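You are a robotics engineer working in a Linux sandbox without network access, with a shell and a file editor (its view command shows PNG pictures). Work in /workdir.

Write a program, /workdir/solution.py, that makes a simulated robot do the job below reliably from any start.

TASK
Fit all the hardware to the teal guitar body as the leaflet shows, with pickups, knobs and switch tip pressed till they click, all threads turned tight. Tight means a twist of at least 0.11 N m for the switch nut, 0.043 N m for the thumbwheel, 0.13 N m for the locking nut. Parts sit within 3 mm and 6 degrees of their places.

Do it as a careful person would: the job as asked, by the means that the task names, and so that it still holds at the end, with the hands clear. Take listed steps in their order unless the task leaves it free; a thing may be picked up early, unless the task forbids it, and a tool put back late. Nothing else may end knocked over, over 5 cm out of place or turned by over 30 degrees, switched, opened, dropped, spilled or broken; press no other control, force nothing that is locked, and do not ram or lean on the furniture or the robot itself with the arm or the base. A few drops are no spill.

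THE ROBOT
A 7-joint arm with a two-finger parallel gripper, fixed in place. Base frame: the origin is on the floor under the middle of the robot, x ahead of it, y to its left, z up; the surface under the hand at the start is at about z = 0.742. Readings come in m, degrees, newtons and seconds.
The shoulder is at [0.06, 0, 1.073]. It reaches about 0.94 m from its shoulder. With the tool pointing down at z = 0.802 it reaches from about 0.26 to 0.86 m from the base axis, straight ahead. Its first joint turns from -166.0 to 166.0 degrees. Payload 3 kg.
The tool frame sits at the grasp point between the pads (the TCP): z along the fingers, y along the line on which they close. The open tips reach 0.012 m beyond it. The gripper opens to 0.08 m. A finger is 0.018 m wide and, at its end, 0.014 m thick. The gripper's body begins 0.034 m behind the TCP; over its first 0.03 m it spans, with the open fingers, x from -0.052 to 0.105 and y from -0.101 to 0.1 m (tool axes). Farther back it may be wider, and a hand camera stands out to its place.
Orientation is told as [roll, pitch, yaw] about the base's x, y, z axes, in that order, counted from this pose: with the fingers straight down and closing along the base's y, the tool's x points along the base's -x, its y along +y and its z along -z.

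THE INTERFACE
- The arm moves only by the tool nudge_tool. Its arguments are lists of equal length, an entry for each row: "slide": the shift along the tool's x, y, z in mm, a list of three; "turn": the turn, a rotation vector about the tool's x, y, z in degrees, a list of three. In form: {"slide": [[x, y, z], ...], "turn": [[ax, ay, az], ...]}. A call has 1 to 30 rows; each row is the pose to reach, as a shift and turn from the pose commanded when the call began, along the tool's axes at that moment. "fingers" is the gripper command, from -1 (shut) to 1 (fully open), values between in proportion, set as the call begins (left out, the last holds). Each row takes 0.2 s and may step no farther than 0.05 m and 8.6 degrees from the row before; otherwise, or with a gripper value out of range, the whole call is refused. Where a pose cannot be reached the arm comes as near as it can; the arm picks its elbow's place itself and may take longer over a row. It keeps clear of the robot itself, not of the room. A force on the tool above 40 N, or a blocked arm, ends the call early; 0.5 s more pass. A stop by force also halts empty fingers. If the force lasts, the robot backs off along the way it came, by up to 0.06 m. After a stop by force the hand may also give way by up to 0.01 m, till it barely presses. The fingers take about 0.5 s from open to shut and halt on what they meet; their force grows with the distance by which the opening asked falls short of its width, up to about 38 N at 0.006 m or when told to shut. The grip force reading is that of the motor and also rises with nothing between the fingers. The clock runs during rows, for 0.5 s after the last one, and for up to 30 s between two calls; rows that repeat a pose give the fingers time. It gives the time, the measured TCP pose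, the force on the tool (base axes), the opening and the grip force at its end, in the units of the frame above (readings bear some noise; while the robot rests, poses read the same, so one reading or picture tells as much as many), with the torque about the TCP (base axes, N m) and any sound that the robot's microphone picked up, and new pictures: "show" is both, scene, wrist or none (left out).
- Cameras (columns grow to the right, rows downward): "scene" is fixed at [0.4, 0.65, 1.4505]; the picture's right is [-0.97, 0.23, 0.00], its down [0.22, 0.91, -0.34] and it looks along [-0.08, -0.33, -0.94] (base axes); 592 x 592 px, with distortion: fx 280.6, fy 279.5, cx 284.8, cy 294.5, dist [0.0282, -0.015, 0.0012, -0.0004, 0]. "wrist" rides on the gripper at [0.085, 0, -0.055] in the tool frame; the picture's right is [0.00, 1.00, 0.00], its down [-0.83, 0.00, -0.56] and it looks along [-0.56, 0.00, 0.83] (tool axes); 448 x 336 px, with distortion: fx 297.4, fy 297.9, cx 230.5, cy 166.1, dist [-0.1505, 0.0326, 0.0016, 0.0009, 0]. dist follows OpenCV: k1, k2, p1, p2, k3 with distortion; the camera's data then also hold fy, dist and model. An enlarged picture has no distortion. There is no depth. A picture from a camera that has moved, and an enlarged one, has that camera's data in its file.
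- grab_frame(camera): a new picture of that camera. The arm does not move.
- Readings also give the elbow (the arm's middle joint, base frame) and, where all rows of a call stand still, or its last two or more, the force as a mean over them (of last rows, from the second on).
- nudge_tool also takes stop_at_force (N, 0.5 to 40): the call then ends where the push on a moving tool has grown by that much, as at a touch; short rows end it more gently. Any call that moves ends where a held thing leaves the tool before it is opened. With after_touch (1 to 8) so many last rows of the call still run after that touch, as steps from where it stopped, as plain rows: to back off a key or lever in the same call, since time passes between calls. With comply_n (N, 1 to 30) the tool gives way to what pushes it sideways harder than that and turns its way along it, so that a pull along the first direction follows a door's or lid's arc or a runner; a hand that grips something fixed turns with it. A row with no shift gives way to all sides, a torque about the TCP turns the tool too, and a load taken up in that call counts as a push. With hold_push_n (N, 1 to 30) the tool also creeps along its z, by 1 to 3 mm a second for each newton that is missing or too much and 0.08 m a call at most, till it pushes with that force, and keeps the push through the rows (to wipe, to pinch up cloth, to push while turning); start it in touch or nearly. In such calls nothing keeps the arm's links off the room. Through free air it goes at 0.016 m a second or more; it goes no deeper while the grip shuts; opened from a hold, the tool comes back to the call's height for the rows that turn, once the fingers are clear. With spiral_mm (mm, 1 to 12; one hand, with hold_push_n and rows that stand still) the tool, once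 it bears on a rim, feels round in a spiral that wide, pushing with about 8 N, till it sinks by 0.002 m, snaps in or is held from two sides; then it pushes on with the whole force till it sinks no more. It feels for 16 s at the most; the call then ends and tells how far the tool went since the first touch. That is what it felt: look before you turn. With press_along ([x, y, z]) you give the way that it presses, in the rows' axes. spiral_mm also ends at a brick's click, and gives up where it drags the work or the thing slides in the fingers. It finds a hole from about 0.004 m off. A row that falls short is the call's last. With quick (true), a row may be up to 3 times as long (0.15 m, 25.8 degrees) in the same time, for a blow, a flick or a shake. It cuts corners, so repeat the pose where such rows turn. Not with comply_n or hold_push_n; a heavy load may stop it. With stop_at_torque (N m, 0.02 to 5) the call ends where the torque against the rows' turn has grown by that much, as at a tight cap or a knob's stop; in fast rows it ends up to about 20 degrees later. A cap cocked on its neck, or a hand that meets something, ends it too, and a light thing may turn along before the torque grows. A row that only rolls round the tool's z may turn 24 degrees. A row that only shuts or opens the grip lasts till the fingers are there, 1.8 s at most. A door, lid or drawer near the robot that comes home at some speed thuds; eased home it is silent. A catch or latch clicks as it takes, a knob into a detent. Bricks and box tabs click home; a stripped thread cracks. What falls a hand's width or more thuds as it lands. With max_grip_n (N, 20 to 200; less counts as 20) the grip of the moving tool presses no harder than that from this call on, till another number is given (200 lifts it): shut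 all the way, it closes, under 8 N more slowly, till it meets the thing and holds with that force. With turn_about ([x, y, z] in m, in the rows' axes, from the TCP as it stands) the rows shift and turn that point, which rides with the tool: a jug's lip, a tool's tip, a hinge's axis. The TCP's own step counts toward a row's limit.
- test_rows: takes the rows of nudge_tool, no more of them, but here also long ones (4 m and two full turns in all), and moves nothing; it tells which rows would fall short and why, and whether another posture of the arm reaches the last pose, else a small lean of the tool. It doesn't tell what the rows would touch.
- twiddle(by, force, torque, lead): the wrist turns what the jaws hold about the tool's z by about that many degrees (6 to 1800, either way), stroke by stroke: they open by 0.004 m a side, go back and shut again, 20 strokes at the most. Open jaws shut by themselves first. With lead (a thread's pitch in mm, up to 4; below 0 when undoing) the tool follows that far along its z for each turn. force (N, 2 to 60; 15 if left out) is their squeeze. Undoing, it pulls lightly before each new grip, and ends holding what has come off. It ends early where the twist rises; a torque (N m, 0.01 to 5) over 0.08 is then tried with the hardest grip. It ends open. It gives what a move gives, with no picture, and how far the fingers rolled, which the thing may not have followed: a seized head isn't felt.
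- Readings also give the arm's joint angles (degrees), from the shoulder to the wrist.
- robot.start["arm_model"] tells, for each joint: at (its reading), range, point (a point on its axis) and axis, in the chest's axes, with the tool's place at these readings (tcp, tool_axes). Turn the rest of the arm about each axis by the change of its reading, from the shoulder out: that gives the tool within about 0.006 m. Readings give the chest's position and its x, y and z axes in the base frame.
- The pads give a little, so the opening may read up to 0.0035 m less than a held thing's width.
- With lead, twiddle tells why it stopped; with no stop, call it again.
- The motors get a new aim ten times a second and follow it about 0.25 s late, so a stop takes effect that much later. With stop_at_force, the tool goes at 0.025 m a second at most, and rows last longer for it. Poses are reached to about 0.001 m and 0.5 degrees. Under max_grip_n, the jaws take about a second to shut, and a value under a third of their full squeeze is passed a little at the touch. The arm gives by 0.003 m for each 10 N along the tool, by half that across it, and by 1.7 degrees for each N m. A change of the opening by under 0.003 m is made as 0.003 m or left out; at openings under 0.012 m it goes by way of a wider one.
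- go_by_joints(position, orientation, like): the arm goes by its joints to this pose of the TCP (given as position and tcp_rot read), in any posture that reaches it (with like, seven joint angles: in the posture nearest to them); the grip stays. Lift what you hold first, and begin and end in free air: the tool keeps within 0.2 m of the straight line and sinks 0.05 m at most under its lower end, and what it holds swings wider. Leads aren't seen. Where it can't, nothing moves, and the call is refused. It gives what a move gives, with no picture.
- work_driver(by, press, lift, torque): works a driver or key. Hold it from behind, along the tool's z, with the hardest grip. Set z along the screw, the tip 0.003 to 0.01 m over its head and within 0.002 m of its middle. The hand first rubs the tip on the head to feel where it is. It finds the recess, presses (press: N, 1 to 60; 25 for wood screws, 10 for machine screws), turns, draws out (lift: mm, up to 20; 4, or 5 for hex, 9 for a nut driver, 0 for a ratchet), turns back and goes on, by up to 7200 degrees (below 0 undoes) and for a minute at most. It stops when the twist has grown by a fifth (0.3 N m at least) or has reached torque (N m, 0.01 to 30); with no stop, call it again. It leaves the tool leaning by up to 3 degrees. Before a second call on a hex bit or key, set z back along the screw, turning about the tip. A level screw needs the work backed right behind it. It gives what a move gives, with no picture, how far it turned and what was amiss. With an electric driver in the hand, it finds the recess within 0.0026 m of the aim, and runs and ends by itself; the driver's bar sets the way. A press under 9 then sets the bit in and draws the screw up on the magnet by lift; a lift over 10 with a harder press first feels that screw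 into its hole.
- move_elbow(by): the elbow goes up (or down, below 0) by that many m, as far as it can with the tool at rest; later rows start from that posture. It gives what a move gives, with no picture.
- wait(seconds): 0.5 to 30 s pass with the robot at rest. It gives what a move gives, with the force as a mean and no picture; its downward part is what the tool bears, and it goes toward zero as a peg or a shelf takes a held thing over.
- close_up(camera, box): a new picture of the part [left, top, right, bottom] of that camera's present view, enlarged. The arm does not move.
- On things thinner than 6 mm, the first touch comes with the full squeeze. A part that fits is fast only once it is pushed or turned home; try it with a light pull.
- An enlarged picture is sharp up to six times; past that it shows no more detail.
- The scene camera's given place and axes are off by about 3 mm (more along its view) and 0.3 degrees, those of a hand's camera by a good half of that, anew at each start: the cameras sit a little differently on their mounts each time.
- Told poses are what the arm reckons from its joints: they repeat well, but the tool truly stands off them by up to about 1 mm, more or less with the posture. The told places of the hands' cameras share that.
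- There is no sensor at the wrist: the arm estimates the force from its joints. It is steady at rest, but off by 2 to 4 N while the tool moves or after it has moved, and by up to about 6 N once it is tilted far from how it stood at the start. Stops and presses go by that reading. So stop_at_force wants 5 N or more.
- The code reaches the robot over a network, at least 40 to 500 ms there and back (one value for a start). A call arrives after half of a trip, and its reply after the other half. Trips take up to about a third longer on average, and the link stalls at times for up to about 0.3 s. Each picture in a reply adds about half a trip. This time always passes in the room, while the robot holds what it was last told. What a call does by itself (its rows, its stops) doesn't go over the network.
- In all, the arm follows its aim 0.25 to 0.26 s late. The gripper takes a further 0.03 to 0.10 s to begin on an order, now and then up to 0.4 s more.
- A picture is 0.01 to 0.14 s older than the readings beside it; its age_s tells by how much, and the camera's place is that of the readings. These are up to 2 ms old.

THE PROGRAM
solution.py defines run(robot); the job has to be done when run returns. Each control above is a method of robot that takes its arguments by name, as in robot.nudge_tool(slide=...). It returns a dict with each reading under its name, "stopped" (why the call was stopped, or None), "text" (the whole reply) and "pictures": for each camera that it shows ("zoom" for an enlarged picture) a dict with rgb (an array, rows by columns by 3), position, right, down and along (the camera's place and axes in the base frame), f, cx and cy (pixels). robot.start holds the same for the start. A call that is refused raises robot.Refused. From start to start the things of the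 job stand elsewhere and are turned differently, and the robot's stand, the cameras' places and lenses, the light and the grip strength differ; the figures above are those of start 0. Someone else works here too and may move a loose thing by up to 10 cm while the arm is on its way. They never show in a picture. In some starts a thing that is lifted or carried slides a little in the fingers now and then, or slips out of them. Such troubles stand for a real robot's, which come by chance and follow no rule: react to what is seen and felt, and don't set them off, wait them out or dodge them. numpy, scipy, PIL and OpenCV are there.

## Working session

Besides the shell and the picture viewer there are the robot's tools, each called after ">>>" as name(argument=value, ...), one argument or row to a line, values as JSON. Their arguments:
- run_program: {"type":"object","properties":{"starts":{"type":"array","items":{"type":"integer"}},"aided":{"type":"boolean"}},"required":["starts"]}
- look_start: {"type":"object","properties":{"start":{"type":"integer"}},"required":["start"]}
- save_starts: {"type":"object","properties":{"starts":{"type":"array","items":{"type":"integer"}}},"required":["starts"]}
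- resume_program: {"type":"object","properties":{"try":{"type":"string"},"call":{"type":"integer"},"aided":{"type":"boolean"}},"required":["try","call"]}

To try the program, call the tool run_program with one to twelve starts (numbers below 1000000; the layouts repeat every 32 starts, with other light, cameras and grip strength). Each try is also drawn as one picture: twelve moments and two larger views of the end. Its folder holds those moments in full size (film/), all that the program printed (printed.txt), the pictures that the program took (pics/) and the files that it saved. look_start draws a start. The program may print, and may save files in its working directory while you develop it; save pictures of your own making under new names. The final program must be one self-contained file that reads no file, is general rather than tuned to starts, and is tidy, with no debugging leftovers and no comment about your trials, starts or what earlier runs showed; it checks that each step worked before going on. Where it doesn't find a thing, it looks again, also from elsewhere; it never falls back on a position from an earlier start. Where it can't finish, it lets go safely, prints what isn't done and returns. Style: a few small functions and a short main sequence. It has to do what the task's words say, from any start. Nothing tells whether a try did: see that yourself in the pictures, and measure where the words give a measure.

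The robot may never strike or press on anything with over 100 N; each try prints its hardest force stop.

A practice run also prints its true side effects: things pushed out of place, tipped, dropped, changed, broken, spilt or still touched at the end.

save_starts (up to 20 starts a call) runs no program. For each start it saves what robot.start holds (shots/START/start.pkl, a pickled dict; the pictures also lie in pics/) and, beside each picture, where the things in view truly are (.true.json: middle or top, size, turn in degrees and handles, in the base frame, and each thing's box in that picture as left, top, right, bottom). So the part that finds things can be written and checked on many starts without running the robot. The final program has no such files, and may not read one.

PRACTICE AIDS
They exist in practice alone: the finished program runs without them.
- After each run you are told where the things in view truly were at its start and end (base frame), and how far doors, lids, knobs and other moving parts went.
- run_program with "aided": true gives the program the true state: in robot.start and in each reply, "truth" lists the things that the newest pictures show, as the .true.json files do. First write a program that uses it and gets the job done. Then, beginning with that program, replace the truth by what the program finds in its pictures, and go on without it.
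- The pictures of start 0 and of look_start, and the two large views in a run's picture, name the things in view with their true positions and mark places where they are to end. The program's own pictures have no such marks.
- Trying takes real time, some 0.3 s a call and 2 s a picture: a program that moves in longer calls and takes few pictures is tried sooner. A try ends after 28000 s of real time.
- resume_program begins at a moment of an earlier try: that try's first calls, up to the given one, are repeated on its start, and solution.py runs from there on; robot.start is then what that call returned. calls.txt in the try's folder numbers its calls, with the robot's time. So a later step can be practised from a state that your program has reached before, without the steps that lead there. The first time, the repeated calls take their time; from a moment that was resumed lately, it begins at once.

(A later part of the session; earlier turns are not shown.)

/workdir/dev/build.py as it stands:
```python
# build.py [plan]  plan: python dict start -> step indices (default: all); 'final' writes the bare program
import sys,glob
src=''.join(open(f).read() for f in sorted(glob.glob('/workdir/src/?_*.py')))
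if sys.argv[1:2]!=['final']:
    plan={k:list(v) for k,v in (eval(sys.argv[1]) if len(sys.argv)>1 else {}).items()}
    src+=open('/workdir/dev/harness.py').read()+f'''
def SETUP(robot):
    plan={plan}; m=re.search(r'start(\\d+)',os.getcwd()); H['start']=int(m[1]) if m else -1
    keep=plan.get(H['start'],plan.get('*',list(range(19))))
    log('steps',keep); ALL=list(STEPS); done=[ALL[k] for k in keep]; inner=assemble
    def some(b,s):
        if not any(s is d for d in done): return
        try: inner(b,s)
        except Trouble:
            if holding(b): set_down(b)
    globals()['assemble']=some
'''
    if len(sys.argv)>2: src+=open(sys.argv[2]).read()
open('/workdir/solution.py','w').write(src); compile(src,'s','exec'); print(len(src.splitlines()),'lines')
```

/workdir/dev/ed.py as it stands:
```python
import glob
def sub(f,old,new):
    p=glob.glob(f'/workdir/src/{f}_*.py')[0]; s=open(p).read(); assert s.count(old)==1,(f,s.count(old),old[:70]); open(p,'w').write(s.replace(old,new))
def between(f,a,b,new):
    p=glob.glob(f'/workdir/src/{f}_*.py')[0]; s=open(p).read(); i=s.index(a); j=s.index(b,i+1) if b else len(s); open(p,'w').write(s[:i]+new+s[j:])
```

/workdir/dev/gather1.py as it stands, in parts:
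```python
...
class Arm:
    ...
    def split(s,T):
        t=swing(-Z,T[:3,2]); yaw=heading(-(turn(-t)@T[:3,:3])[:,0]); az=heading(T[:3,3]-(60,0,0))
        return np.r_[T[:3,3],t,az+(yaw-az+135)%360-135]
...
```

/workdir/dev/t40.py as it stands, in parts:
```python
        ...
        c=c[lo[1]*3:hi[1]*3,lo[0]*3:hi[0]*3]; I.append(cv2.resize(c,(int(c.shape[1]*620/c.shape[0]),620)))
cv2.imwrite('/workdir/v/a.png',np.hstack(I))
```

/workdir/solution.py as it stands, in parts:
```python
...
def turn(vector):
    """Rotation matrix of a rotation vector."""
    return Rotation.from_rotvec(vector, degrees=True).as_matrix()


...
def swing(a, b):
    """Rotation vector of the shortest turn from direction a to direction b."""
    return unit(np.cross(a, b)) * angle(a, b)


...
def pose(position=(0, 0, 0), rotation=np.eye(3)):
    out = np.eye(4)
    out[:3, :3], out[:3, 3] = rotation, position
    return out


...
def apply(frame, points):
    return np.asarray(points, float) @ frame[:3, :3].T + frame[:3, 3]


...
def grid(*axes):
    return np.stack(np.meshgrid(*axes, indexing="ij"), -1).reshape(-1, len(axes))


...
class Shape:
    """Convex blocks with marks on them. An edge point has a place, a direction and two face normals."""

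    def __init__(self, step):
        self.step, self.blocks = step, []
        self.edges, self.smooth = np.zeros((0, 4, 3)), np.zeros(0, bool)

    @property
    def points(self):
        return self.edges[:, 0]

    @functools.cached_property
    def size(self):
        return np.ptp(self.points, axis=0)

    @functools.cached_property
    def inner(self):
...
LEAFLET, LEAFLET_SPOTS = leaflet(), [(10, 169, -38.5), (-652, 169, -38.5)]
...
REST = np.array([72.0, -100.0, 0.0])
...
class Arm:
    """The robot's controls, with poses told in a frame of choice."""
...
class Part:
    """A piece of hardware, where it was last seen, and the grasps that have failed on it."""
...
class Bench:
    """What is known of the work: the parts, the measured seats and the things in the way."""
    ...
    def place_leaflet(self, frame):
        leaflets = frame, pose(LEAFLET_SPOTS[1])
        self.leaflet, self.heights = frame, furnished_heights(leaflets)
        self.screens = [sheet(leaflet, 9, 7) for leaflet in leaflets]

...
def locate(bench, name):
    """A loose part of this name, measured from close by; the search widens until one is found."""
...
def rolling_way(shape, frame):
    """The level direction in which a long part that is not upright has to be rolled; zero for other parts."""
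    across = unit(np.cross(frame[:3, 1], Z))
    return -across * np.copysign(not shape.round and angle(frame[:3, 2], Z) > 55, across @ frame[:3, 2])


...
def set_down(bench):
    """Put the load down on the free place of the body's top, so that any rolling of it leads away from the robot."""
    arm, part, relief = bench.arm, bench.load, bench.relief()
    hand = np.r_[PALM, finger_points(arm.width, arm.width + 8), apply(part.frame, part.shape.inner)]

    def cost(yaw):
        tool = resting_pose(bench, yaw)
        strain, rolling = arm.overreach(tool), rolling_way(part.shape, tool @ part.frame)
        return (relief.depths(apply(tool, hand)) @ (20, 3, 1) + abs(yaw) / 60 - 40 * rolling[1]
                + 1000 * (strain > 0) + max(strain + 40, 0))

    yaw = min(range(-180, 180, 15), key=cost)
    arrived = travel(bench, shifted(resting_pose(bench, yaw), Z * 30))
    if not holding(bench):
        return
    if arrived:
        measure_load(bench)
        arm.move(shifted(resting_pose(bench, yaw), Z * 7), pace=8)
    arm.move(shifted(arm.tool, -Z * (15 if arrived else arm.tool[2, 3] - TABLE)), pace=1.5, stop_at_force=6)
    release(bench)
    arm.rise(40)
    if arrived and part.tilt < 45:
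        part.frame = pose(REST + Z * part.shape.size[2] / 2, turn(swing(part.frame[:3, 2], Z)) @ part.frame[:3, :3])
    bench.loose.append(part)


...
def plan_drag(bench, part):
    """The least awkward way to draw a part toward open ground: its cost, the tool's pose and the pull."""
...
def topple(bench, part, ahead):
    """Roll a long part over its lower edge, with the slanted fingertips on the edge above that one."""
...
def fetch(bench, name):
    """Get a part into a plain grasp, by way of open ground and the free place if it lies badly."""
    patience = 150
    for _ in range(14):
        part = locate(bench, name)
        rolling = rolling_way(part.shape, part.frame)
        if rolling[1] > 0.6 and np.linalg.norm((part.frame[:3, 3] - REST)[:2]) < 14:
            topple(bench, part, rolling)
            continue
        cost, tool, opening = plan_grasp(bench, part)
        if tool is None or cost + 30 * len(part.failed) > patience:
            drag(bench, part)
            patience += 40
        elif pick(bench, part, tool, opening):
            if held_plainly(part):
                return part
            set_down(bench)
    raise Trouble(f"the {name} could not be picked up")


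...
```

```bash
cd /workdir/dev; cat > p62.py <<'E'
from ed import *
sub('g','''    @property
    def lowest(self):''','''    def stand_at(self, spot):
        self.frame = pose(spot, turn(swing(self.frame[:3, 2], Z)) @ self.frame[:3, :3])

    @property
    def lowest(self):''')
sub('i','''        part.frame = pose(REST + Z * part.shape.size[2] / 2, turn(swing(part.frame[:3, 2], Z)) @ part.frame[:3, :3])
''','''        part.stand_at(REST + Z * part.shape.size[2] / 2)
''')
sub('i','''    for _ in range(14):
        part = locate(bench, name)
        rolling = rolling_way(part.shape, part.frame)
        if rolling[1] > 0.6 and np.linalg.norm((part.frame[:3, 3] - REST)[:2]) < 14:
            topple(bench, part, rolling)
            continue
''','''    for _ in range(20):
        part = locate(bench, name)
        rolling, from_rest = rolling_way(part.shape, part.frame), np.linalg.norm((part.frame[:3, 3] - REST)[:2])
        if from_rest < 14 and rolling[1] > 0.6:
            topple(bench, part, rolling)
            continue
        if from_rest < 25 and part.tilt < 12:
            part.stand_at(part.frame[:3, 3])
''')
E
python3 p62.py; cat > t48.py <<'E'
from bi import *
b=Bench.__new__(Bench); a=b.arm=Arm.__new__(Arm); a.shoulder=np.array([-150,-475,289.]); b.clutter=np.zeros((0,3))
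b.loose,b.fitted,b.seats,b.leads,b.boards=[],[],{},{},{}; b.place_leaflet(pose(LEAFLET_SPOTS[0]))
b.boards[0]=apply(pose((290,0,-36.5)),grid(np.arange(-69,70,1.4),np.arange(-151,152,1.4),[0]))
p=Part('bridge',pose((305.4,215.8,-37.4),turn(Z*158)@turn(Y*5)),.5); b.loose=[p]
r=plan_drag(b,p); print(r[0],r[2]); p.stand_at(p.frame[:3,3]); print(p.tilt,p.frame[:3,3],rolling_way(p.shape,p.frame))
E
python3 t48.py; python3 build.py final; awk 'length>120' ../solution.py | wc -l; python3 -m pyflakes ../solution.py 2>&1 | head -5; mkdir -p old/src036; cp ../src/*.py old/src036/; cp ../solution.py old/final036.py
```

```text
34.82173233746366 [ -0. -45.   0.]
0.0 [305.4 215.8 -37.4] [ 0. -0. -0.]
1739 lines
0
python3.13: No module named pyflakes
```

>>> run_program(
  starts=[321,345,327,331,334,342,343,346,347,350,332,337],
)

```text
start 321: the program ran to its end; ended at 2298 s after 1104 calls; force stops 2, the hardest at 40 N; side effects: none; picture: runs/036_start321/film.png
truly, at the start (base frame, m): small pickup ring middle [0.133, 0.583, 0.757], turned 44.0 degrees; large pickup ring middle [0.182, 0.63, 0.757], turned 44.0 degrees; switch washer middle [0.064, 0.581, 0.756], turned -46.0 degrees; bridge middle [0.552, 0.026, 0.746], turned -157.0 degrees; tailpiece middle [0.622, 0.226, 0.762], turned 45.0 degrees; spacer middle [0.72, 0.31, 0.745], turned 83.0 degrees; spacer middle [0.677, 0.169, 0.745], turned -117.0 degrees; neck pickup middle [0.338, 0.739, 0.758], turned -13.0 degrees; bridge pickup middle [0.232, 0.679, 0.761], turned 44.0 degrees; switch nut middle [0.1, 0.543, 0.758], turned -46.0 degrees; switch tip middle [0.137, 0.704, 0.748], turned 156.0 degrees; thumbwheel middle [0.554, 0.226, 0.758], turned -45.0 degrees; locking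 nut middle [0.753, 0.341, 0.747], turned 138.0 degrees; thumbwheel middle [0.519, 0.191, 0.758], turned -45.0 degrees; locking nut middle [0.621, 0.133, 0.755], turned -128.0 degrees; volume knob middle [0.52, 0.125, 0.755], turned 114.0 degrees
truly, at the end (base frame, m): small pickup ring middle [0.309, 0.423, 0.786], turned -45.0 degrees; large pickup ring middle [0.371, 0.357, 0.786], turned -46.0 degrees; switch washer middle [0.208, 0.399, 0.785], turned 66.0 degrees; bridge middle [0.408, 0.322, 0.798], turned -46.0 degrees; tailpiece middle [0.441, 0.287, 0.801], turned -46.0 degrees; spacer middle [0.471, 0.316, 0.789], turned 38.0 degrees; spacer middle [0.412, 0.258, 0.789], turned -52.0 degrees; neck pickup middle [0.308, 0.423, 0.781], turned 134.0 degrees; bridge pickup middle [0.371, 0.358, 0.781], turned -46.0 degrees; switch nut middle [0.208, 0.399, 0.789], turned 6.0 degrees; switch tip middle [0.208, 0.399, 0.809], turned -113.0 degrees; thumbwheel middle [0.434, 0.348, 0.789], turned -115.0 degrees; locking nut middle [0.412, 0.258, 0.809], turned 172.0 degrees; thumbwheel middle [0.381, 0.296, 0.789], turned 21.0 degrees; locking nut middle [0.471, 0.316, 0.809], turned -136.0 degrees; volume knob middle [0.518, 0.371, 0.794], turned 113.0 degrees
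All the hardware is fitted.

start 345: the program ran to its end; ended at 1890 s after 881 calls; force stops 0; side effects: none; picture: runs/036_start345/film.png
truly, at the start (base frame, m): small pickup ring middle [0.238, 0.38, 0.757], turned 45.0 degrees; large pickup ring middle [0.286, 0.428, 0.757], turned 45.0 degrees; switch washer middle [0.17, 0.376, 0.756], turned -45.0 degrees; bridge middle [0.869, 0.169, 0.746], turned -67.0 degrees; tailpiece middle [0.764, 0.085, 0.762], turned 45.0 degrees; neck pickup middle [0.324, 0.608, 0.753], turned -69.0 degrees; bridge pickup middle [0.451, 0.651, 0.753], turned 95.0 degrees; switch nut middle [0.206, 0.339, 0.758], turned -45.0 degrees; switch tip middle [0.334, 0.479, 0.753], turned 148.0 degrees; thumbwheel middle [0.696, 0.085, 0.758], turned -45.0 degrees; locking nut middle [0.801, 0.139, 0.755], turned -149.0 degrees; locking nut middle [0.879, 0.105, 0.747], turned 63.0 degrees; volume knob middle [0.617, -0.132, 0.747], turned 166.0 degrees; tone knob middle [0.624, -0.061, 0.755], turned 17.0 degrees; volume knob middle [0.726, 0.036, 0.755], turned -136.0 degrees; tone knob middle [0.683, -0.007, 0.755], turned -43.0 degrees
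truly, at the end (base frame, m): small pickup ring middle [0.447, 0.283, 0.786], turned -45.0 degrees; large pickup ring middle [0.51, 0.219, 0.786], turned -45.0 degrees; switch washer middle [0.347, 0.258, 0.785], turned -135.0 degrees; bridge middle [0.547, 0.183, 0.798], turned 135.0 degrees; tailpiece middle [0.581, 0.148, 0.801], turned 135.0 degrees; spacer middle [0.61, 0.177, 0.789], turned -81.0 degrees; spacer middle [0.552, 0.119, 0.789], turned -42.0 degrees; neck pickup middle [0.447, 0.282, 0.781], turned 135.0 degrees; bridge pickup middle [0.51, 0.219, 0.781], turned -45.0 degrees; switch nut middle [0.346, 0.258, 0.789], turned -63.0 degrees; switch tip middle [0.346, 0.258, 0.809], turned -109.0 degrees; thumbwheel middle [0.52, 0.156, 0.789], turned -47.0 degrees; locking nut middle [0.61, 0.177, 0.809], turned -173.0 degrees; thumbwheel middle [0.573, 0.209, 0.789], turned 24.0 degrees; locking nut middle [0.552, 0.119, 0.809], turned -174.0 degrees; volume knob middle [0.657, 0.232, 0.794], turned 165.0 degrees
All the hardware is fitted.

start 327: the program ran to its end; ended at 2133 s after 1025 calls; force stops 0; side effects: none; picture: runs/036_start327/film.png
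truly, at the start (base frame, m): small pickup ring middle [0.132, 0.592, 0.757], turned 46.0 degrees; large pickup ring middle [0.18, 0.641, 0.757], turned 46.0 degrees; switch washer middle [0.064, 0.588, 0.756], turned -44.0 degrees; bridge middle [0.755, 0.33, 0.754], turned 10.0 degrees; tailpiece middle [0.693, 0.297, 0.762], turned 45.0 degrees; spacer middle [0.484, 0.126, 0.745], turned -159.0 degrees; spacer middle [0.694, 0.182, 0.745], turned -65.0 degrees; neck pickup middle [0.347, 0.813, 0.753], turned -43.0 degrees; bridge pickup middle [0.265, 0.676, 0.761], turned -11.0 degrees; switch nut middle [0.101, 0.552, 0.758], turned -44.0 degrees; switch tip middle [0.367, 0.771, 0.745], turned -34.0 degrees; thumbwheel middle [0.625, 0.297, 0.758], turned -45.0 degrees; locking nut middle [0.654, 0.276, 0.755], turned 116.0 degrees; thumbwheel middle [0.59, 0.262, 0.758], turned -45.0 degrees; locking nut middle [0.653, 0.139, 0.749], turned -138.0 degrees; volume knob middle [0.64, 0.214, 0.755], turned -40.0 degrees
truly, at the end (base frame, m): small pickup ring middle [0.377, 0.492, 0.786], turned -46.0 degrees; large pickup ring middle [0.439, 0.428, 0.786], turned -46.0 degrees; switch washer middle [0.276, 0.471, 0.785], turned -81.0 degrees; bridge middle [0.475, 0.39, 0.798], turned -46.0 degrees; tailpiece middle [0.508, 0.356, 0.801], turned -46.0 degrees; spacer middle [0.538, 0.383, 0.789], turned -103.0 degrees; spacer middle [0.479, 0.327, 0.789], turned -155.0 degrees; neck pickup middle [0.377, 0.492, 0.781], turned -46.0 degrees; bridge pickup middle [0.439, 0.427, 0.781], turned -46.0 degrees; switch nut middle [0.276, 0.471, 0.789], turned -57.0 degrees; switch tip middle [0.276, 0.471, 0.808], turned -160.0 degrees; thumbwheel middle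 [0.501, 0.416, 0.789], turned 23.0 degrees; locking nut middle [0.538, 0.383, 0.809], turned 97.0 degrees; thumbwheel middle [0.448, 0.365, 0.789], turned -111.0 degrees; locking nut middle [0.479, 0.327, 0.809], turned -135.0 degrees; volume knob middle [0.5, 0.491, 0.794], turned -33.0 degrees
All the hardware is fitted.

start 331: the program ran to its end; ended at 1644 s after 845 calls; force stops 0; side effects: none; picture: runs/036_start331/film.png
truly, at the start (base frame, m): small pickup ring middle [0.016, 0.588, 0.757], turned 45.0 degrees; large pickup ring middle [0.064, 0.636, 0.757], turned 45.0 degrees; switch washer middle [-0.052, 0.584, 0.756], turned -45.0 degrees; bridge middle [0.645, 0.269, 0.752], turned 44.0 degrees; tailpiece middle [0.666, 0.379, 0.747], turned -11.0 degrees; spacer middle [0.585, 0.33, 0.753], turned -49.0 degrees; spacer middle [0.703, 0.348, 0.745], turned 51.0 degrees; neck pickup middle [0.132, 0.768, 0.761], turned -147.0 degrees; bridge pickup middle [0.081, 0.715, 0.761], turned 24.0 degrees; switch nut middle [-0.015, 0.547, 0.758], turned -45.0 degrees; switch tip middle [0.181, 0.699, 0.753], turned -87.0 degrees; thumbwheel middle [0.484, 0.297, 0.758], turned -45.0 degrees; locking nut middle [0.501, 0.256, 0.755], turned -33.0 degrees; thumbwheel middle [0.448, 0.262, 0.758], turned -45.0 degrees; locking nut middle [0.452, 0.085, 0.751], turned 10.0 degrees; volume knob middle [0.598, 0.253, 0.755], turned 54.0 degrees
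truly, at the end (base frame, m): small pickup ring middle [0.237, 0.493, 0.786], turned -45.0 degrees; large pickup ring middle [0.301, 0.43, 0.786], turned -46.0 degrees; switch washer middle [0.136, 0.47, 0.785], turned 123.0 degrees; bridge middle [0.336, 0.393, 0.798], turned -45.0 degrees; tailpiece middle [0.371, 0.359, 0.801], turned -46.0 degrees; spacer middle [0.341, 0.33, 0.789], turned 45.0 degrees; spacer middle [0.4, 0.388, 0.789], turned 65.0 degrees; neck pickup middle [0.237, 0.493, 0.781], turned 134.0 degrees; bridge pickup middle [0.3, 0.429, 0.781], turned -45.0 degrees; switch nut middle [0.137, 0.47, 0.789], turned -74.0 degrees; switch tip middle [0.137, 0.47, 0.809], turned -107.0 degrees; thumbwheel middle [0.363, 0.419, 0.789], turned -125.0 degrees; locking nut middle [0.4, 0.387, 0.809], turned -64.0 degrees; thumbwheel middle [0.31, 0.367, 0.789], turned 25.0 degrees; locking nut middle [0.342, 0.33, 0.809], turned -67.0 degrees; volume knob middle [0.447, 0.442, 0.794], turned -35.0 degrees
All the hardware is fitted.

start 334: the program ran to its end; ended at 1827 s after 937 calls; force stops 0; side effects: none; picture: runs/036_start334/film.png
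truly, at the start (base frame, m): small pickup ring middle [0.081, 0.611, 0.757], turned 49.0 degrees; large pickup ring middle [0.126, 0.662, 0.757], turned 49.0 degrees; switch washer middle [0.013, 0.602, 0.756], turned -41.0 degrees; bridge middle [0.704, 0.377, 0.746], turned 164.0 degrees; tailpiece middle [0.631, 0.259, 0.759], turned 50.0 degrees; spacer middle [0.615, 0.334, 0.753], turned 146.0 degrees; spacer middle [0.574, 0.206, 0.753], turned 24.0 degrees; neck pickup middle [0.127, 0.745, 0.761], turned -125.0 degrees; bridge pickup middle [0.287, 0.836, 0.753], turned -105.0 degrees; switch nut middle [0.052, 0.568, 0.758], turned -41.0 degrees; switch tip middle [0.12, 0.563, 0.753], turned -40.0 degrees; thumbwheel middle [0.554, 0.297, 0.758], turned -45.0 degrees; locking nut middle [0.732, 0.329, 0.747], turned -119.0 degrees; thumbwheel middle [0.519, 0.262, 0.758], turned -45.0 degrees; locking nut middle [0.614, 0.175, 0.75], turned 146.0 degrees; volume knob middle [0.474, 0.093, 0.752], turned 136.0 degrees
truly, at the end (base frame, m): small pickup ring middle [0.306, 0.495, 0.786], turned 135.0 degrees; large pickup ring middle [0.37, 0.431, 0.786], turned -45.0 degrees; switch washer middle [0.206, 0.472, 0.785], turned -84.0 degrees; bridge middle [0.405, 0.396, 0.798], turned -45.0 degrees; tailpiece middle [0.44, 0.361, 0.801], turned 135.0 degrees; spacer middle [0.411, 0.332, 0.789], turned 143.0 degrees; spacer middle [0.47, 0.39, 0.789], turned 14.0 degrees; neck pickup middle [0.306, 0.495, 0.781], turned 135.0 degrees; bridge pickup middle [0.37, 0.431, 0.781], turned 135.0 degrees; switch nut middle [0.206, 0.472, 0.789], turned -2.0 degrees; switch tip middle [0.206, 0.472, 0.808], turned -95.0 degrees; thumbwheel middle [0.432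, 0.421, 0.789], turned -20.0 degrees; locking nut middle [0.469, 0.389, 0.809], turned -86.0 degrees; thumbwheel middle [0.379, 0.369, 0.789], turned 22.0 degrees; locking nut middle [0.411, 0.332, 0.809], turned -128.0 degrees; volume knob middle [0.516, 0.445, 0.794], turned -109.0 degrees
All the hardware is fitted.

start 342: the program ran to its end; ended at 1798 s after 936 calls; force stops 0; side effects: none; picture: runs/036_start342/film.png
truly, at the start (base frame, m): small pickup ring middle [0.052, 0.625, 0.757], turned 45.0 degrees; large pickup ring middle [0.1, 0.673, 0.757], turned 45.0 degrees; switch washer middle [-0.016, 0.622, 0.756], turned -45.0 degrees; bridge middle [0.68, 0.433, 0.746], turned 37.0 degrees; tailpiece middle [0.652, 0.33, 0.755], turned -36.0 degrees; spacer middle [0.543, 0.266, 0.753], turned 77.0 degrees; spacer middle [0.435, 0.141, 0.745], turned -74.0 degrees; neck pickup middle [0.297, 0.848, 0.753], turned -19.0 degrees; bridge pickup middle [0.168, 0.829, 0.761], turned 120.0 degrees; switch nut middle [0.02, 0.585, 0.758], turned -45.0 degrees; switch tip middle [0.219, 0.747, 0.753], turned 68.0 degrees; thumbwheel middle [0.519, 0.332, 0.758], turned -45.0 degrees; locking nut middle [0.376, 0.169, 0.747], turned 110.0 degrees; thumbwheel middle [0.484, 0.297, 0.758], turned -45.0 degrees; locking nut middle [0.544, 0.195, 0.755], turned -119.0 degrees; volume knob middle [0.459, 0.247, 0.755], turned -45.0 degrees
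truly, at the end (base frame, m): small pickup ring middle [0.273, 0.529, 0.786], turned -45.0 degrees; large pickup ring middle [0.336, 0.465, 0.786], turned -45.0 degrees; switch washer middle [0.173, 0.505, 0.785], turned -50.0 degrees; bridge middle [0.372, 0.429, 0.798], turned 135.0 degrees; tailpiece middle [0.407, 0.394, 0.801], turned 134.0 degrees; spacer middle [0.377, 0.365, 0.789], turned 67.0 degrees; spacer middle [0.436, 0.423, 0.789], turned -60.0 degrees; neck pickup middle [0.273, 0.529, 0.781], turned 134.0 degrees; bridge pickup middle [0.336, 0.465, 0.781], turned -45.0 degrees; switch nut middle [0.172, 0.505, 0.789], turned -54.0 degrees; switch tip middle [0.172, 0.505, 0.808], turned 132.0 degrees; thumbwheel middle [0.398, 0.455, 0.789], turned 33.0 degrees; locking nut middle [0.436, 0.423, 0.809], turned 120.0 degrees; thumbwheel middle [0.346, 0.403, 0.789], turned 25.0 degrees; locking nut middle [0.378, 0.365, 0.809], turned -46.0 degrees; volume knob middle [0.396, 0.53, 0.794], turned -55.0 degrees
All the hardware is fitted.

start 343: the program ran to its end; ended at 1797 s after 877 calls; force stops 0; side effects: none; picture: runs/036_start343/film.png
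truly, at the start (base frame, m): small pickup ring middle [0.127, 0.579, 0.757], turned 44.0 degrees; large pickup ring middle [0.176, 0.626, 0.757], turned 44.0 degrees; switch washer middle [0.058, 0.578, 0.756], turned -46.0 degrees; bridge middle [0.744, 0.336, 0.75], turned 136.0 degrees; tailpiece middle [0.658, 0.262, 0.762], turned 45.0 degrees; spacer middle [0.481, 0.078, 0.745], turned 175.0 degrees; neck pickup middle [0.358, 0.776, 0.753], turned 131.0 degrees; bridge pickup middle [0.227, 0.675, 0.761], turned 44.0 degrees; switch nut middle [0.094, 0.54, 0.758], turned -46.0 degrees; switch tip middle [0.108, 0.449, 0.745], turned -22.0 degrees; thumbwheel middle [0.59, 0.262, 0.758], turned -45.0 degrees; locking nut middle [0.518, 0.119, 0.755], turned 46.0 degrees; thumbwheel middle [0.554, 0.226, 0.758], turned -45.0 degrees; locking nut middle [0.728, 0.24, 0.755], turned 43.0 degrees; volume knob middle [0.615, 0.101, 0.752], turned -154.0 degrees; tone knob middle [0.573, 0.069, 0.753], turned 16.0 degrees
truly, at the end (base frame, m): small pickup ring middle [0.342, 0.459, 0.786], turned -46.0 degrees; large pickup ring middle [0.405, 0.395, 0.786], turned -45.0 degrees; switch washer middle [0.241, 0.436, 0.785], turned -14.0 degrees; bridge middle [0.441, 0.359, 0.798], turned -45.0 degrees; tailpiece middle [0.476, 0.324, 0.801], turned 134.0 degrees; spacer middle [0.446, 0.295, 0.789], turned 119.0 degrees; spacer middle [0.505, 0.353, 0.789], turned 159.0 degrees; neck pickup middle [0.342, 0.459, 0.781], turned -46.0 degrees; bridge pickup middle [0.405, 0.395, 0.781], turned -45.0 degrees; switch nut middle [0.241, 0.436, 0.789], turned -54.0 degrees; switch tip middle [0.241, 0.436, 0.809], turned -55.0 degrees; thumbwheel middle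 [0.467, 0.385, 0.789], turned -22.0 degrees; locking nut middle [0.505, 0.352, 0.809], turned 34.0 degrees; thumbwheel middle [0.415, 0.333, 0.789], turned -113.0 degrees; locking nut middle [0.446, 0.295, 0.809], turned 31.0 degrees; volume knob middle [0.465, 0.46, 0.794], turned 158.0 degrees
All the hardware is fitted.

start 346: the program ran to its end; ended at 1916 s after 876 calls; force stops 0; side effects: none; picture: runs/036_start346/film.png
truly, at the start (base frame, m): small pickup ring middle [0.132, 0.627, 0.757], turned 45.0 degrees; large pickup ring middle [0.18, 0.675, 0.757], turned 45.0 degrees; switch washer middle [0.064, 0.624, 0.756], turned -45.0 degrees; bridge middle [0.762, 0.433, 0.746], turned -30.0 degrees; tailpiece middle [0.631, 0.262, 0.758], turned 118.0 degrees; spacer middle [0.512, 0.126, 0.745], turned -117.0 degrees; spacer middle [0.717, 0.44, 0.745], turned 140.0 degrees; neck pickup middle [0.189, 0.837, 0.753], turned 149.0 degrees; bridge pickup middle [0.23, 0.725, 0.761], turned 45.0 degrees; switch nut middle [0.1, 0.587, 0.758], turned -45.0 degrees; switch tip middle [0.067, 0.682, 0.745], turned 44.0 degrees; thumbwheel middle [0.59, 0.332, 0.758], turned -45.0 degrees; locking nut middle [0.753, 0.349, 0.747], turned -153.0 degrees; thumbwheel middle [0.554, 0.297, 0.758], turned -45.0 degrees; locking nut middle [0.6, 0.146, 0.749], turned 48.0 degrees; volume knob middle [0.531, 0.227, 0.755], turned -164.0 degrees
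truly, at the end (base frame, m): small pickup ring middle [0.342, 0.53, 0.786], turned -46.0 degrees; large pickup ring middle [0.405, 0.465, 0.786], turned -45.0 degrees; switch washer middle [0.241, 0.506, 0.785], turned -68.0 degrees; bridge middle [0.442, 0.429, 0.798], turned 135.0 degrees; tailpiece middle [0.476, 0.395, 0.801], turned 134.0 degrees; spacer middle [0.505, 0.423, 0.789], turned -126.0 degrees; spacer middle [0.447, 0.366, 0.789], turned 172.0 degrees; neck pickup middle [0.343, 0.529, 0.781], turned 134.0 degrees; bridge pickup middle [0.406, 0.465, 0.781], turned -45.0 degrees; switch nut middle [0.242, 0.506, 0.789], turned -53.0 degrees; switch tip middle [0.242, 0.506, 0.808], turned -83.0 degrees; thumbwheel middle [0.468, 0.455, 0.789], turned 41.0 degrees; locking nut middle [0.505, 0.423, 0.809], turned -94.0 degrees; thumbwheel middle [0.415, 0.403, 0.789], turned 23.0 degrees; locking nut middle [0.447, 0.366, 0.809], turned -152.0 degrees; volume knob middle [0.552, 0.478, 0.794], turned -119.0 degrees
All the hardware is fitted.

start 347: the program ran to its end; ended at 1622 s after 884 calls; force stops 0; side effects: none; picture: runs/036_start347/film.png
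truly, at the start (base frame, m): small pickup ring middle [0.132, 0.556, 0.757], turned 45.0 degrees; large pickup ring middle [0.18, 0.605, 0.757], turned 45.0 degrees; switch washer middle [0.064, 0.553, 0.756], turned -45.0 degrees; bridge middle [0.728, 0.325, 0.752], turned 116.0 degrees; tailpiece middle [0.658, 0.262, 0.762], turned 45.0 degrees; spacer middle [0.578, 0.18, 0.753], turned 178.0 degrees; spacer middle [0.751, 0.415, 0.745], turned -27.0 degrees; neck pickup middle [0.349, 0.766, 0.753], turned 130.0 degrees; bridge pickup middle [0.167, 0.721, 0.758], turned -123.0 degrees; switch nut middle [0.1, 0.516, 0.758], turned -45.0 degrees; switch tip middle [0.041, 0.603, 0.745], turned 93.0 degrees; thumbwheel middle [0.59, 0.262, 0.758], turned -45.0 degrees; locking nut middle [0.677, 0.15, 0.749], turned 60.0 degrees; thumbwheel middle [0.554, 0.226, 0.758], turned -45.0 degrees; locking nut middle [0.477, 0.078, 0.747], turned -162.0 degrees; volume knob middle [0.53, 0.176, 0.755], turned -45.0 degrees
truly, at the end (base frame, m): small pickup ring middle [0.342, 0.461, 0.786], turned -46.0 degrees; large pickup ring middle [0.405, 0.396, 0.786], turned -46.0 degrees; switch washer middle [0.24, 0.437, 0.785], turned -67.0 degrees; bridge middle [0.44, 0.36, 0.798], turned -45.0 degrees; tailpiece middle [0.475, 0.325, 0.801], turned 135.0 degrees; spacer middle [0.445, 0.297, 0.789], turned -172.0 degrees; spacer middle [0.504, 0.354, 0.789], turned -162.0 degrees; neck pickup middle [0.341, 0.46, 0.781], turned -45.0 degrees; bridge pickup middle [0.405, 0.396, 0.781], turned 134.0 degrees; switch nut middle [0.241, 0.437, 0.789], turned -60.0 degrees; switch tip middle [0.241, 0.437, 0.808], turned 138.0 degrees; thumbwheel middle [0.467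, 0.386, 0.789], turned -127.0 degrees; locking nut middle [0.446, 0.296, 0.809], turned 166.0 degrees; thumbwheel middle [0.414, 0.334, 0.789], turned -115.0 degrees; locking nut middle [0.504, 0.354, 0.809], turned 178.0 degrees; volume knob middle [0.551, 0.409, 0.794], turned -66.0 degrees
All the hardware is fitted.

start 350: the program ran to its end; ended at 1748 s after 961 calls; force stops 0; side effects: none; picture: runs/036_start350/film.png
truly, at the start (base frame, m): small pickup ring middle [0.026, 0.592, 0.757], turned 45.0 degrees; large pickup ring middle [0.074, 0.64, 0.757], turned 45.0 degrees; bridge middle [0.666, 0.284, 0.746], turned 152.0 degrees; tailpiece middle [0.581, 0.199, 0.753], turned 10.0 degrees; spacer middle [0.69, 0.458, 0.745], turned -20.0 degrees; spacer middle [0.556, 0.211, 0.753], turned -98.0 degrees; neck pickup middle [0.094, 0.802, 0.757], turned -129.0 degrees; bridge pickup middle [0.227, 0.806, 0.753], turned 35.0 degrees; thumbwheel middle [0.484, 0.297, 0.758], turned -45.0 degrees; locking nut middle [0.511, 0.252, 0.755], turned -102.0 degrees; thumbwheel middle [0.448, 0.262, 0.758], turned -45.0 degrees; locking nut middle [0.47, 0.194, 0.755], turned -24.0 degrees; volume knob middle [0.506, 0.165, 0.755], turned 96.0 degrees; tone knob middle [0.432, 0.165, 0.755], turned -177.0 degrees; volume knob middle [0.431, 0.095, 0.755], turned -99.0 degrees; tone knob middle [0.48, 0.119, 0.753], turned -67.0 degrees
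truly, at the end (base frame, m): small pickup ring middle [0.235, 0.495, 0.786], turned -45.0 degrees; large pickup ring middle [0.299, 0.43, 0.786], turned 135.0 degrees; switch washer middle [0.136, 0.472, 0.785], turned -148.0 degrees; bridge middle [0.335, 0.395, 0.799], turned 135.0 degrees; tailpiece middle [0.37, 0.361, 0.801], turned -45.0 degrees; spacer middle [0.399, 0.389, 0.789], turned 65.0 degrees; spacer middle [0.341, 0.332, 0.789], turned -67.0 degrees; neck pickup middle [0.236, 0.495, 0.781], turned 135.0 degrees; bridge pickup middle [0.3, 0.431, 0.781], turned -46.0 degrees; switch nut middle [0.136, 0.471, 0.789], turned -53.0 degrees; switch tip middle [0.136, 0.471, 0.808], turned -67.0 degrees; thumbwheel middle [0.309, 0.369, 0.789], turned 22.0 degrees; locking nut middle [0.399, 0.389, 0.809], turned -116.0 degrees; thumbwheel middle [0.362, 0.421, 0.789], turned -113.0 degrees; locking nut middle [0.341, 0.331, 0.809], turned -2.0 degrees; volume knob middle [0.446, 0.444, 0.794], turned 171.0 degrees
All the hardware is fitted.

start 332: the program ran to its end; ended at 1869 s after 964 calls; force stops 0; side effects: none; picture: runs/036_start332/film.png
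truly, at the start (base frame, m): small pickup ring middle [0.051, 0.622, 0.757], turned 47.0 degrees; large pickup ring middle [0.097, 0.671, 0.757], turned 47.0 degrees; bridge middle [0.609, 0.359, 0.754], turned -82.0 degrees; tailpiece middle [0.702, 0.435, 0.747], turned 93.0 degrees; spacer middle [0.677, 0.457, 0.745], turned -12.0 degrees; spacer middle [0.545, 0.163, 0.745], turned -114.0 degrees; neck pickup middle [0.189, 0.769, 0.761], turned 47.0 degrees; bridge pickup middle [0.284, 0.83, 0.753], turned 120.0 degrees; thumbwheel middle [0.519, 0.332, 0.758], turned -45.0 degrees; locking nut middle [0.587, 0.264, 0.755], turned -45.0 degrees; thumbwheel middle [0.484, 0.297, 0.758], turned -45.0 degrees; locking nut middle [0.494, 0.245, 0.755], turned 44.0 degrees; volume knob middle [0.452, 0.095, 0.747], turned 145.0 degrees; tone knob middle [0.388, 0.163, 0.747], turned -24.0 degrees; volume knob middle [0.486, 0.153, 0.755], turned -100.0 degrees; tone knob middle [0.429, 0.203, 0.755], turned -139.0 degrees
truly, at the end (base frame, m): small pickup ring middle [0.272, 0.528, 0.786], turned -46.0 degrees; large pickup ring middle [0.335, 0.464, 0.786], turned -45.0 degrees; switch washer middle [0.172, 0.505, 0.785], turned 75.0 degrees; bridge middle [0.371, 0.428, 0.798], turned 135.0 degrees; tailpiece middle [0.406, 0.393, 0.801], turned 134.0 degrees; spacer middle [0.435, 0.422, 0.789], turned 38.0 degrees; spacer middle [0.376, 0.365, 0.789], turned 157.0 degrees; neck pickup middle [0.272, 0.528, 0.781], turned -46.0 degrees; bridge pickup middle [0.335, 0.464, 0.781], turned -46.0 degrees; switch nut middle [0.171, 0.505, 0.789], turned -54.0 degrees; switch tip middle [0.171, 0.505, 0.809], turned -44.0 degrees; thumbwheel middle [0.397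, 0.454, 0.789], turned -124.0 degrees; locking nut middle [0.435, 0.422, 0.809], turned 3.0 degrees; thumbwheel middle [0.345, 0.402, 0.789], turned 22.0 degrees; locking nut middle [0.376, 0.364, 0.809], turned 34.0 degrees; volume knob middle [0.482, 0.477, 0.794], turned -30.0 degrees
All the hardware is fitted.

start 337: the program ran to its end; ended at 520 s after 268 calls; force stops 0; side effects: none; picture: runs/036_start337/film.png
truly, at the start (base frame, m): small pickup ring middle [0.097, 0.521, 0.757], turned 45.0 degrees; large pickup ring middle [0.145, 0.569, 0.757], turned 45.0 degrees; switch washer middle [0.028, 0.518, 0.756], turned -45.0 degrees; bridge middle [0.71, 0.231, 0.754], turned -142.0 degrees; tailpiece middle [0.625, 0.237, 0.759], turned 136.0 degrees; spacer middle [0.473, -0.001, 0.745], turned 20.0 degrees; neck pickup middle [0.295, 0.811, 0.753], turned 38.0 degrees; bridge pickup middle [0.146, 0.659, 0.761], turned -127.0 degrees; thumbwheel middle [0.554, 0.226, 0.758], turned -45.0 degrees; locking nut middle [0.728, 0.337, 0.747], turned 90.0 degrees; thumbwheel middle [0.519, 0.191, 0.758], turned -45.0 degrees; locking nut middle [0.553, 0.157, 0.755], turned -64.0 degrees; volume knob middle [0.585, 0.095, 0.755], turned 52.0 degrees; tone knob middle [0.455, 0.101, 0.755], turned -45.0 degrees; volume knob middle [0.53, 0.091, 0.755], turned 139.0 degrees; tone knob middle [0.432, 0.058, 0.747], turned -129.0 degrees
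truly, at the end (base frame, m): small pickup ring middle [0.097, 0.521, 0.757], turned 45.0 degrees; large pickup ring middle [0.145, 0.569, 0.757], turned 45.0 degrees; switch washer middle [0.028, 0.518, 0.756], turned -45.0 degrees; bridge middle [0.71, 0.23, 0.754], turned -142.0 degrees; tailpiece middle [0.625, 0.237, 0.759], turned 136.0 degrees; spacer middle [0.469, 0.317, 0.789], turned -135.0 degrees; neck pickup middle [0.295, 0.811, 0.753], turned 38.0 degrees; bridge pickup middle [0.146, 0.659, 0.761], turned -127.0 degrees; thumbwheel middle [0.432, 0.35, 0.789], turned 20.0 degrees; locking nut middle [0.728, 0.337, 0.747], turned 90.0 degrees; thumbwheel middle [0.379, 0.298, 0.789], turned -111.0 degrees; locking nut middle [0.553, 0.157, 0.755], turned -64.0 degrees; volume knob middle [0.585, 0.095, 0.755], turned 52.0 degrees; tone knob middle [0.455, 0.101, 0.755], turned -45.0 degrees; volume knob middle [0.53, 0.09, 0.755], turned 139.0 degrees; tone knob middle [0.432, 0.058, 0.747], turned -129.0 degrees
Stopped: the next part's place on the body was not found. Still to be fitted: spacer, tailpiece, locking nut, locking nut, bridge, bridge pickup, neck pickup, large ring, small ring, washer, switch nut, switch tip, volume knob, volume knob, tone knob, tone knob.
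```

```bash
cd /workdir/runs/036_start337; ls pics | tail -32 | tr '\n' ' '; tail -30 calls.txt | cut -c1-160; ls film; python3 - <<'E'
import glob,cv2,numpy as np
F=sorted(glob.glob('pics/*.png')+glob.glob('pics/*.jpg'))[-15:]; I=[]
for f in F:
    a=cv2.imread(f); h=330; s=min(h/a.shape[0],h*4/3/a.shape[1]); a=cv2.resize(a[::-1,::-1],None,fx=s,fy=s,interpolation=cv2.INTER_AREA); c=np.zeros((h,h*4//3+1,3),np.uint8); c[:a.shape[0],:a.shape[1]]=a[:h,:c.shape[1]]; cv2.putText(c,f.split('/')[-1][:22],(3,14),0,.5,(0,255,255),1); I.append(c)
while len(I)%4: I.append(I[0]*0)
cv2.imwrite('/workdir/v/a.png',np.vstack([np.hstack(I[k:k+4]) for k in range(0,len(I),4)]))
E
grep -h "measure_seat -> (115" ../0{23,26,32}_start*/log.txt | sed -E 's/.*yaw [-0-9.]+ //' | sort | uniq -c | sort -k2 | head -14
```

```text
239_zoom.json 239_zoom.png 251_zoom.json 251_zoom.png 259_zoom.json 259_zoom.png 261_zoom.json 261_zoom.png 268_zoom.json 268_zoom.png 277_zoom.json 277_zoom.png 279_zoom.json 279_zoom.png 284_zoom.json 284_zoom.png 286_zoom.json 286_zoom.png 288_zoom.json 288_zoom.png 292_zoom.json 292_zoom.png 294_zoom.json 294_zoom.png 296_zoom.json 296_zoom.png 298_zoom.json 298_zoom.png 300_zoom.json 300_zoom.png 302_zoom.json 302_zoom.png 239 468.8 s nudge_tool
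240 469.8 s nudge_tool
241 471.2 s nudge_tool
242 472.4 s nudge_tool
243 472.5 s close_up
244 476.2 s nudge_tool
245 476.3 s close_up
246 479.7 s nudge_tool
247 480.5 s nudge_tool
248 482.2 s go_by_joints
249 485.6 s nudge_tool
250 485.6 s close_up
251 489.3 s nudge_tool
252 489.4 s close_up
253 493.1 s nudge_tool
254 493.2 s close_up
255 496.8 s nudge_tool
256 497.6 s nudge_tool
257 497.7 s close_up
258 501.3 s nudge_tool
259 501.4 s close_up
260 502.8 s nudge_tool
261 502.9 s close_up
262 506.5 s nudge_tool
263 506.6 s close_up
264 510.2 s nudge_tool
265 510.3 s close_up
266 514.0 s nudge_tool
267 514.0 s close_up
268 519.9 s nudge_tool
00_0s.png
01_21s.png
02_61s.png
03_93s.png
04_117s.png
05_158s.png
06_199s.png
07_238s.png
08_293s.png
09_347s.png
10_445s.png
11_520s.png
      4 [0.31]
      3 [0.32]
      7 [0.33]
      8 [0.34]
      2 [0.35]
      6 [0.36]
      9 [0.37]
      3 [0.38]
      4 [0.39]
      2 [0.3]
      2 [0.41]
      3 [0.42]
      5 [0.43]
      3 [0.44]
```

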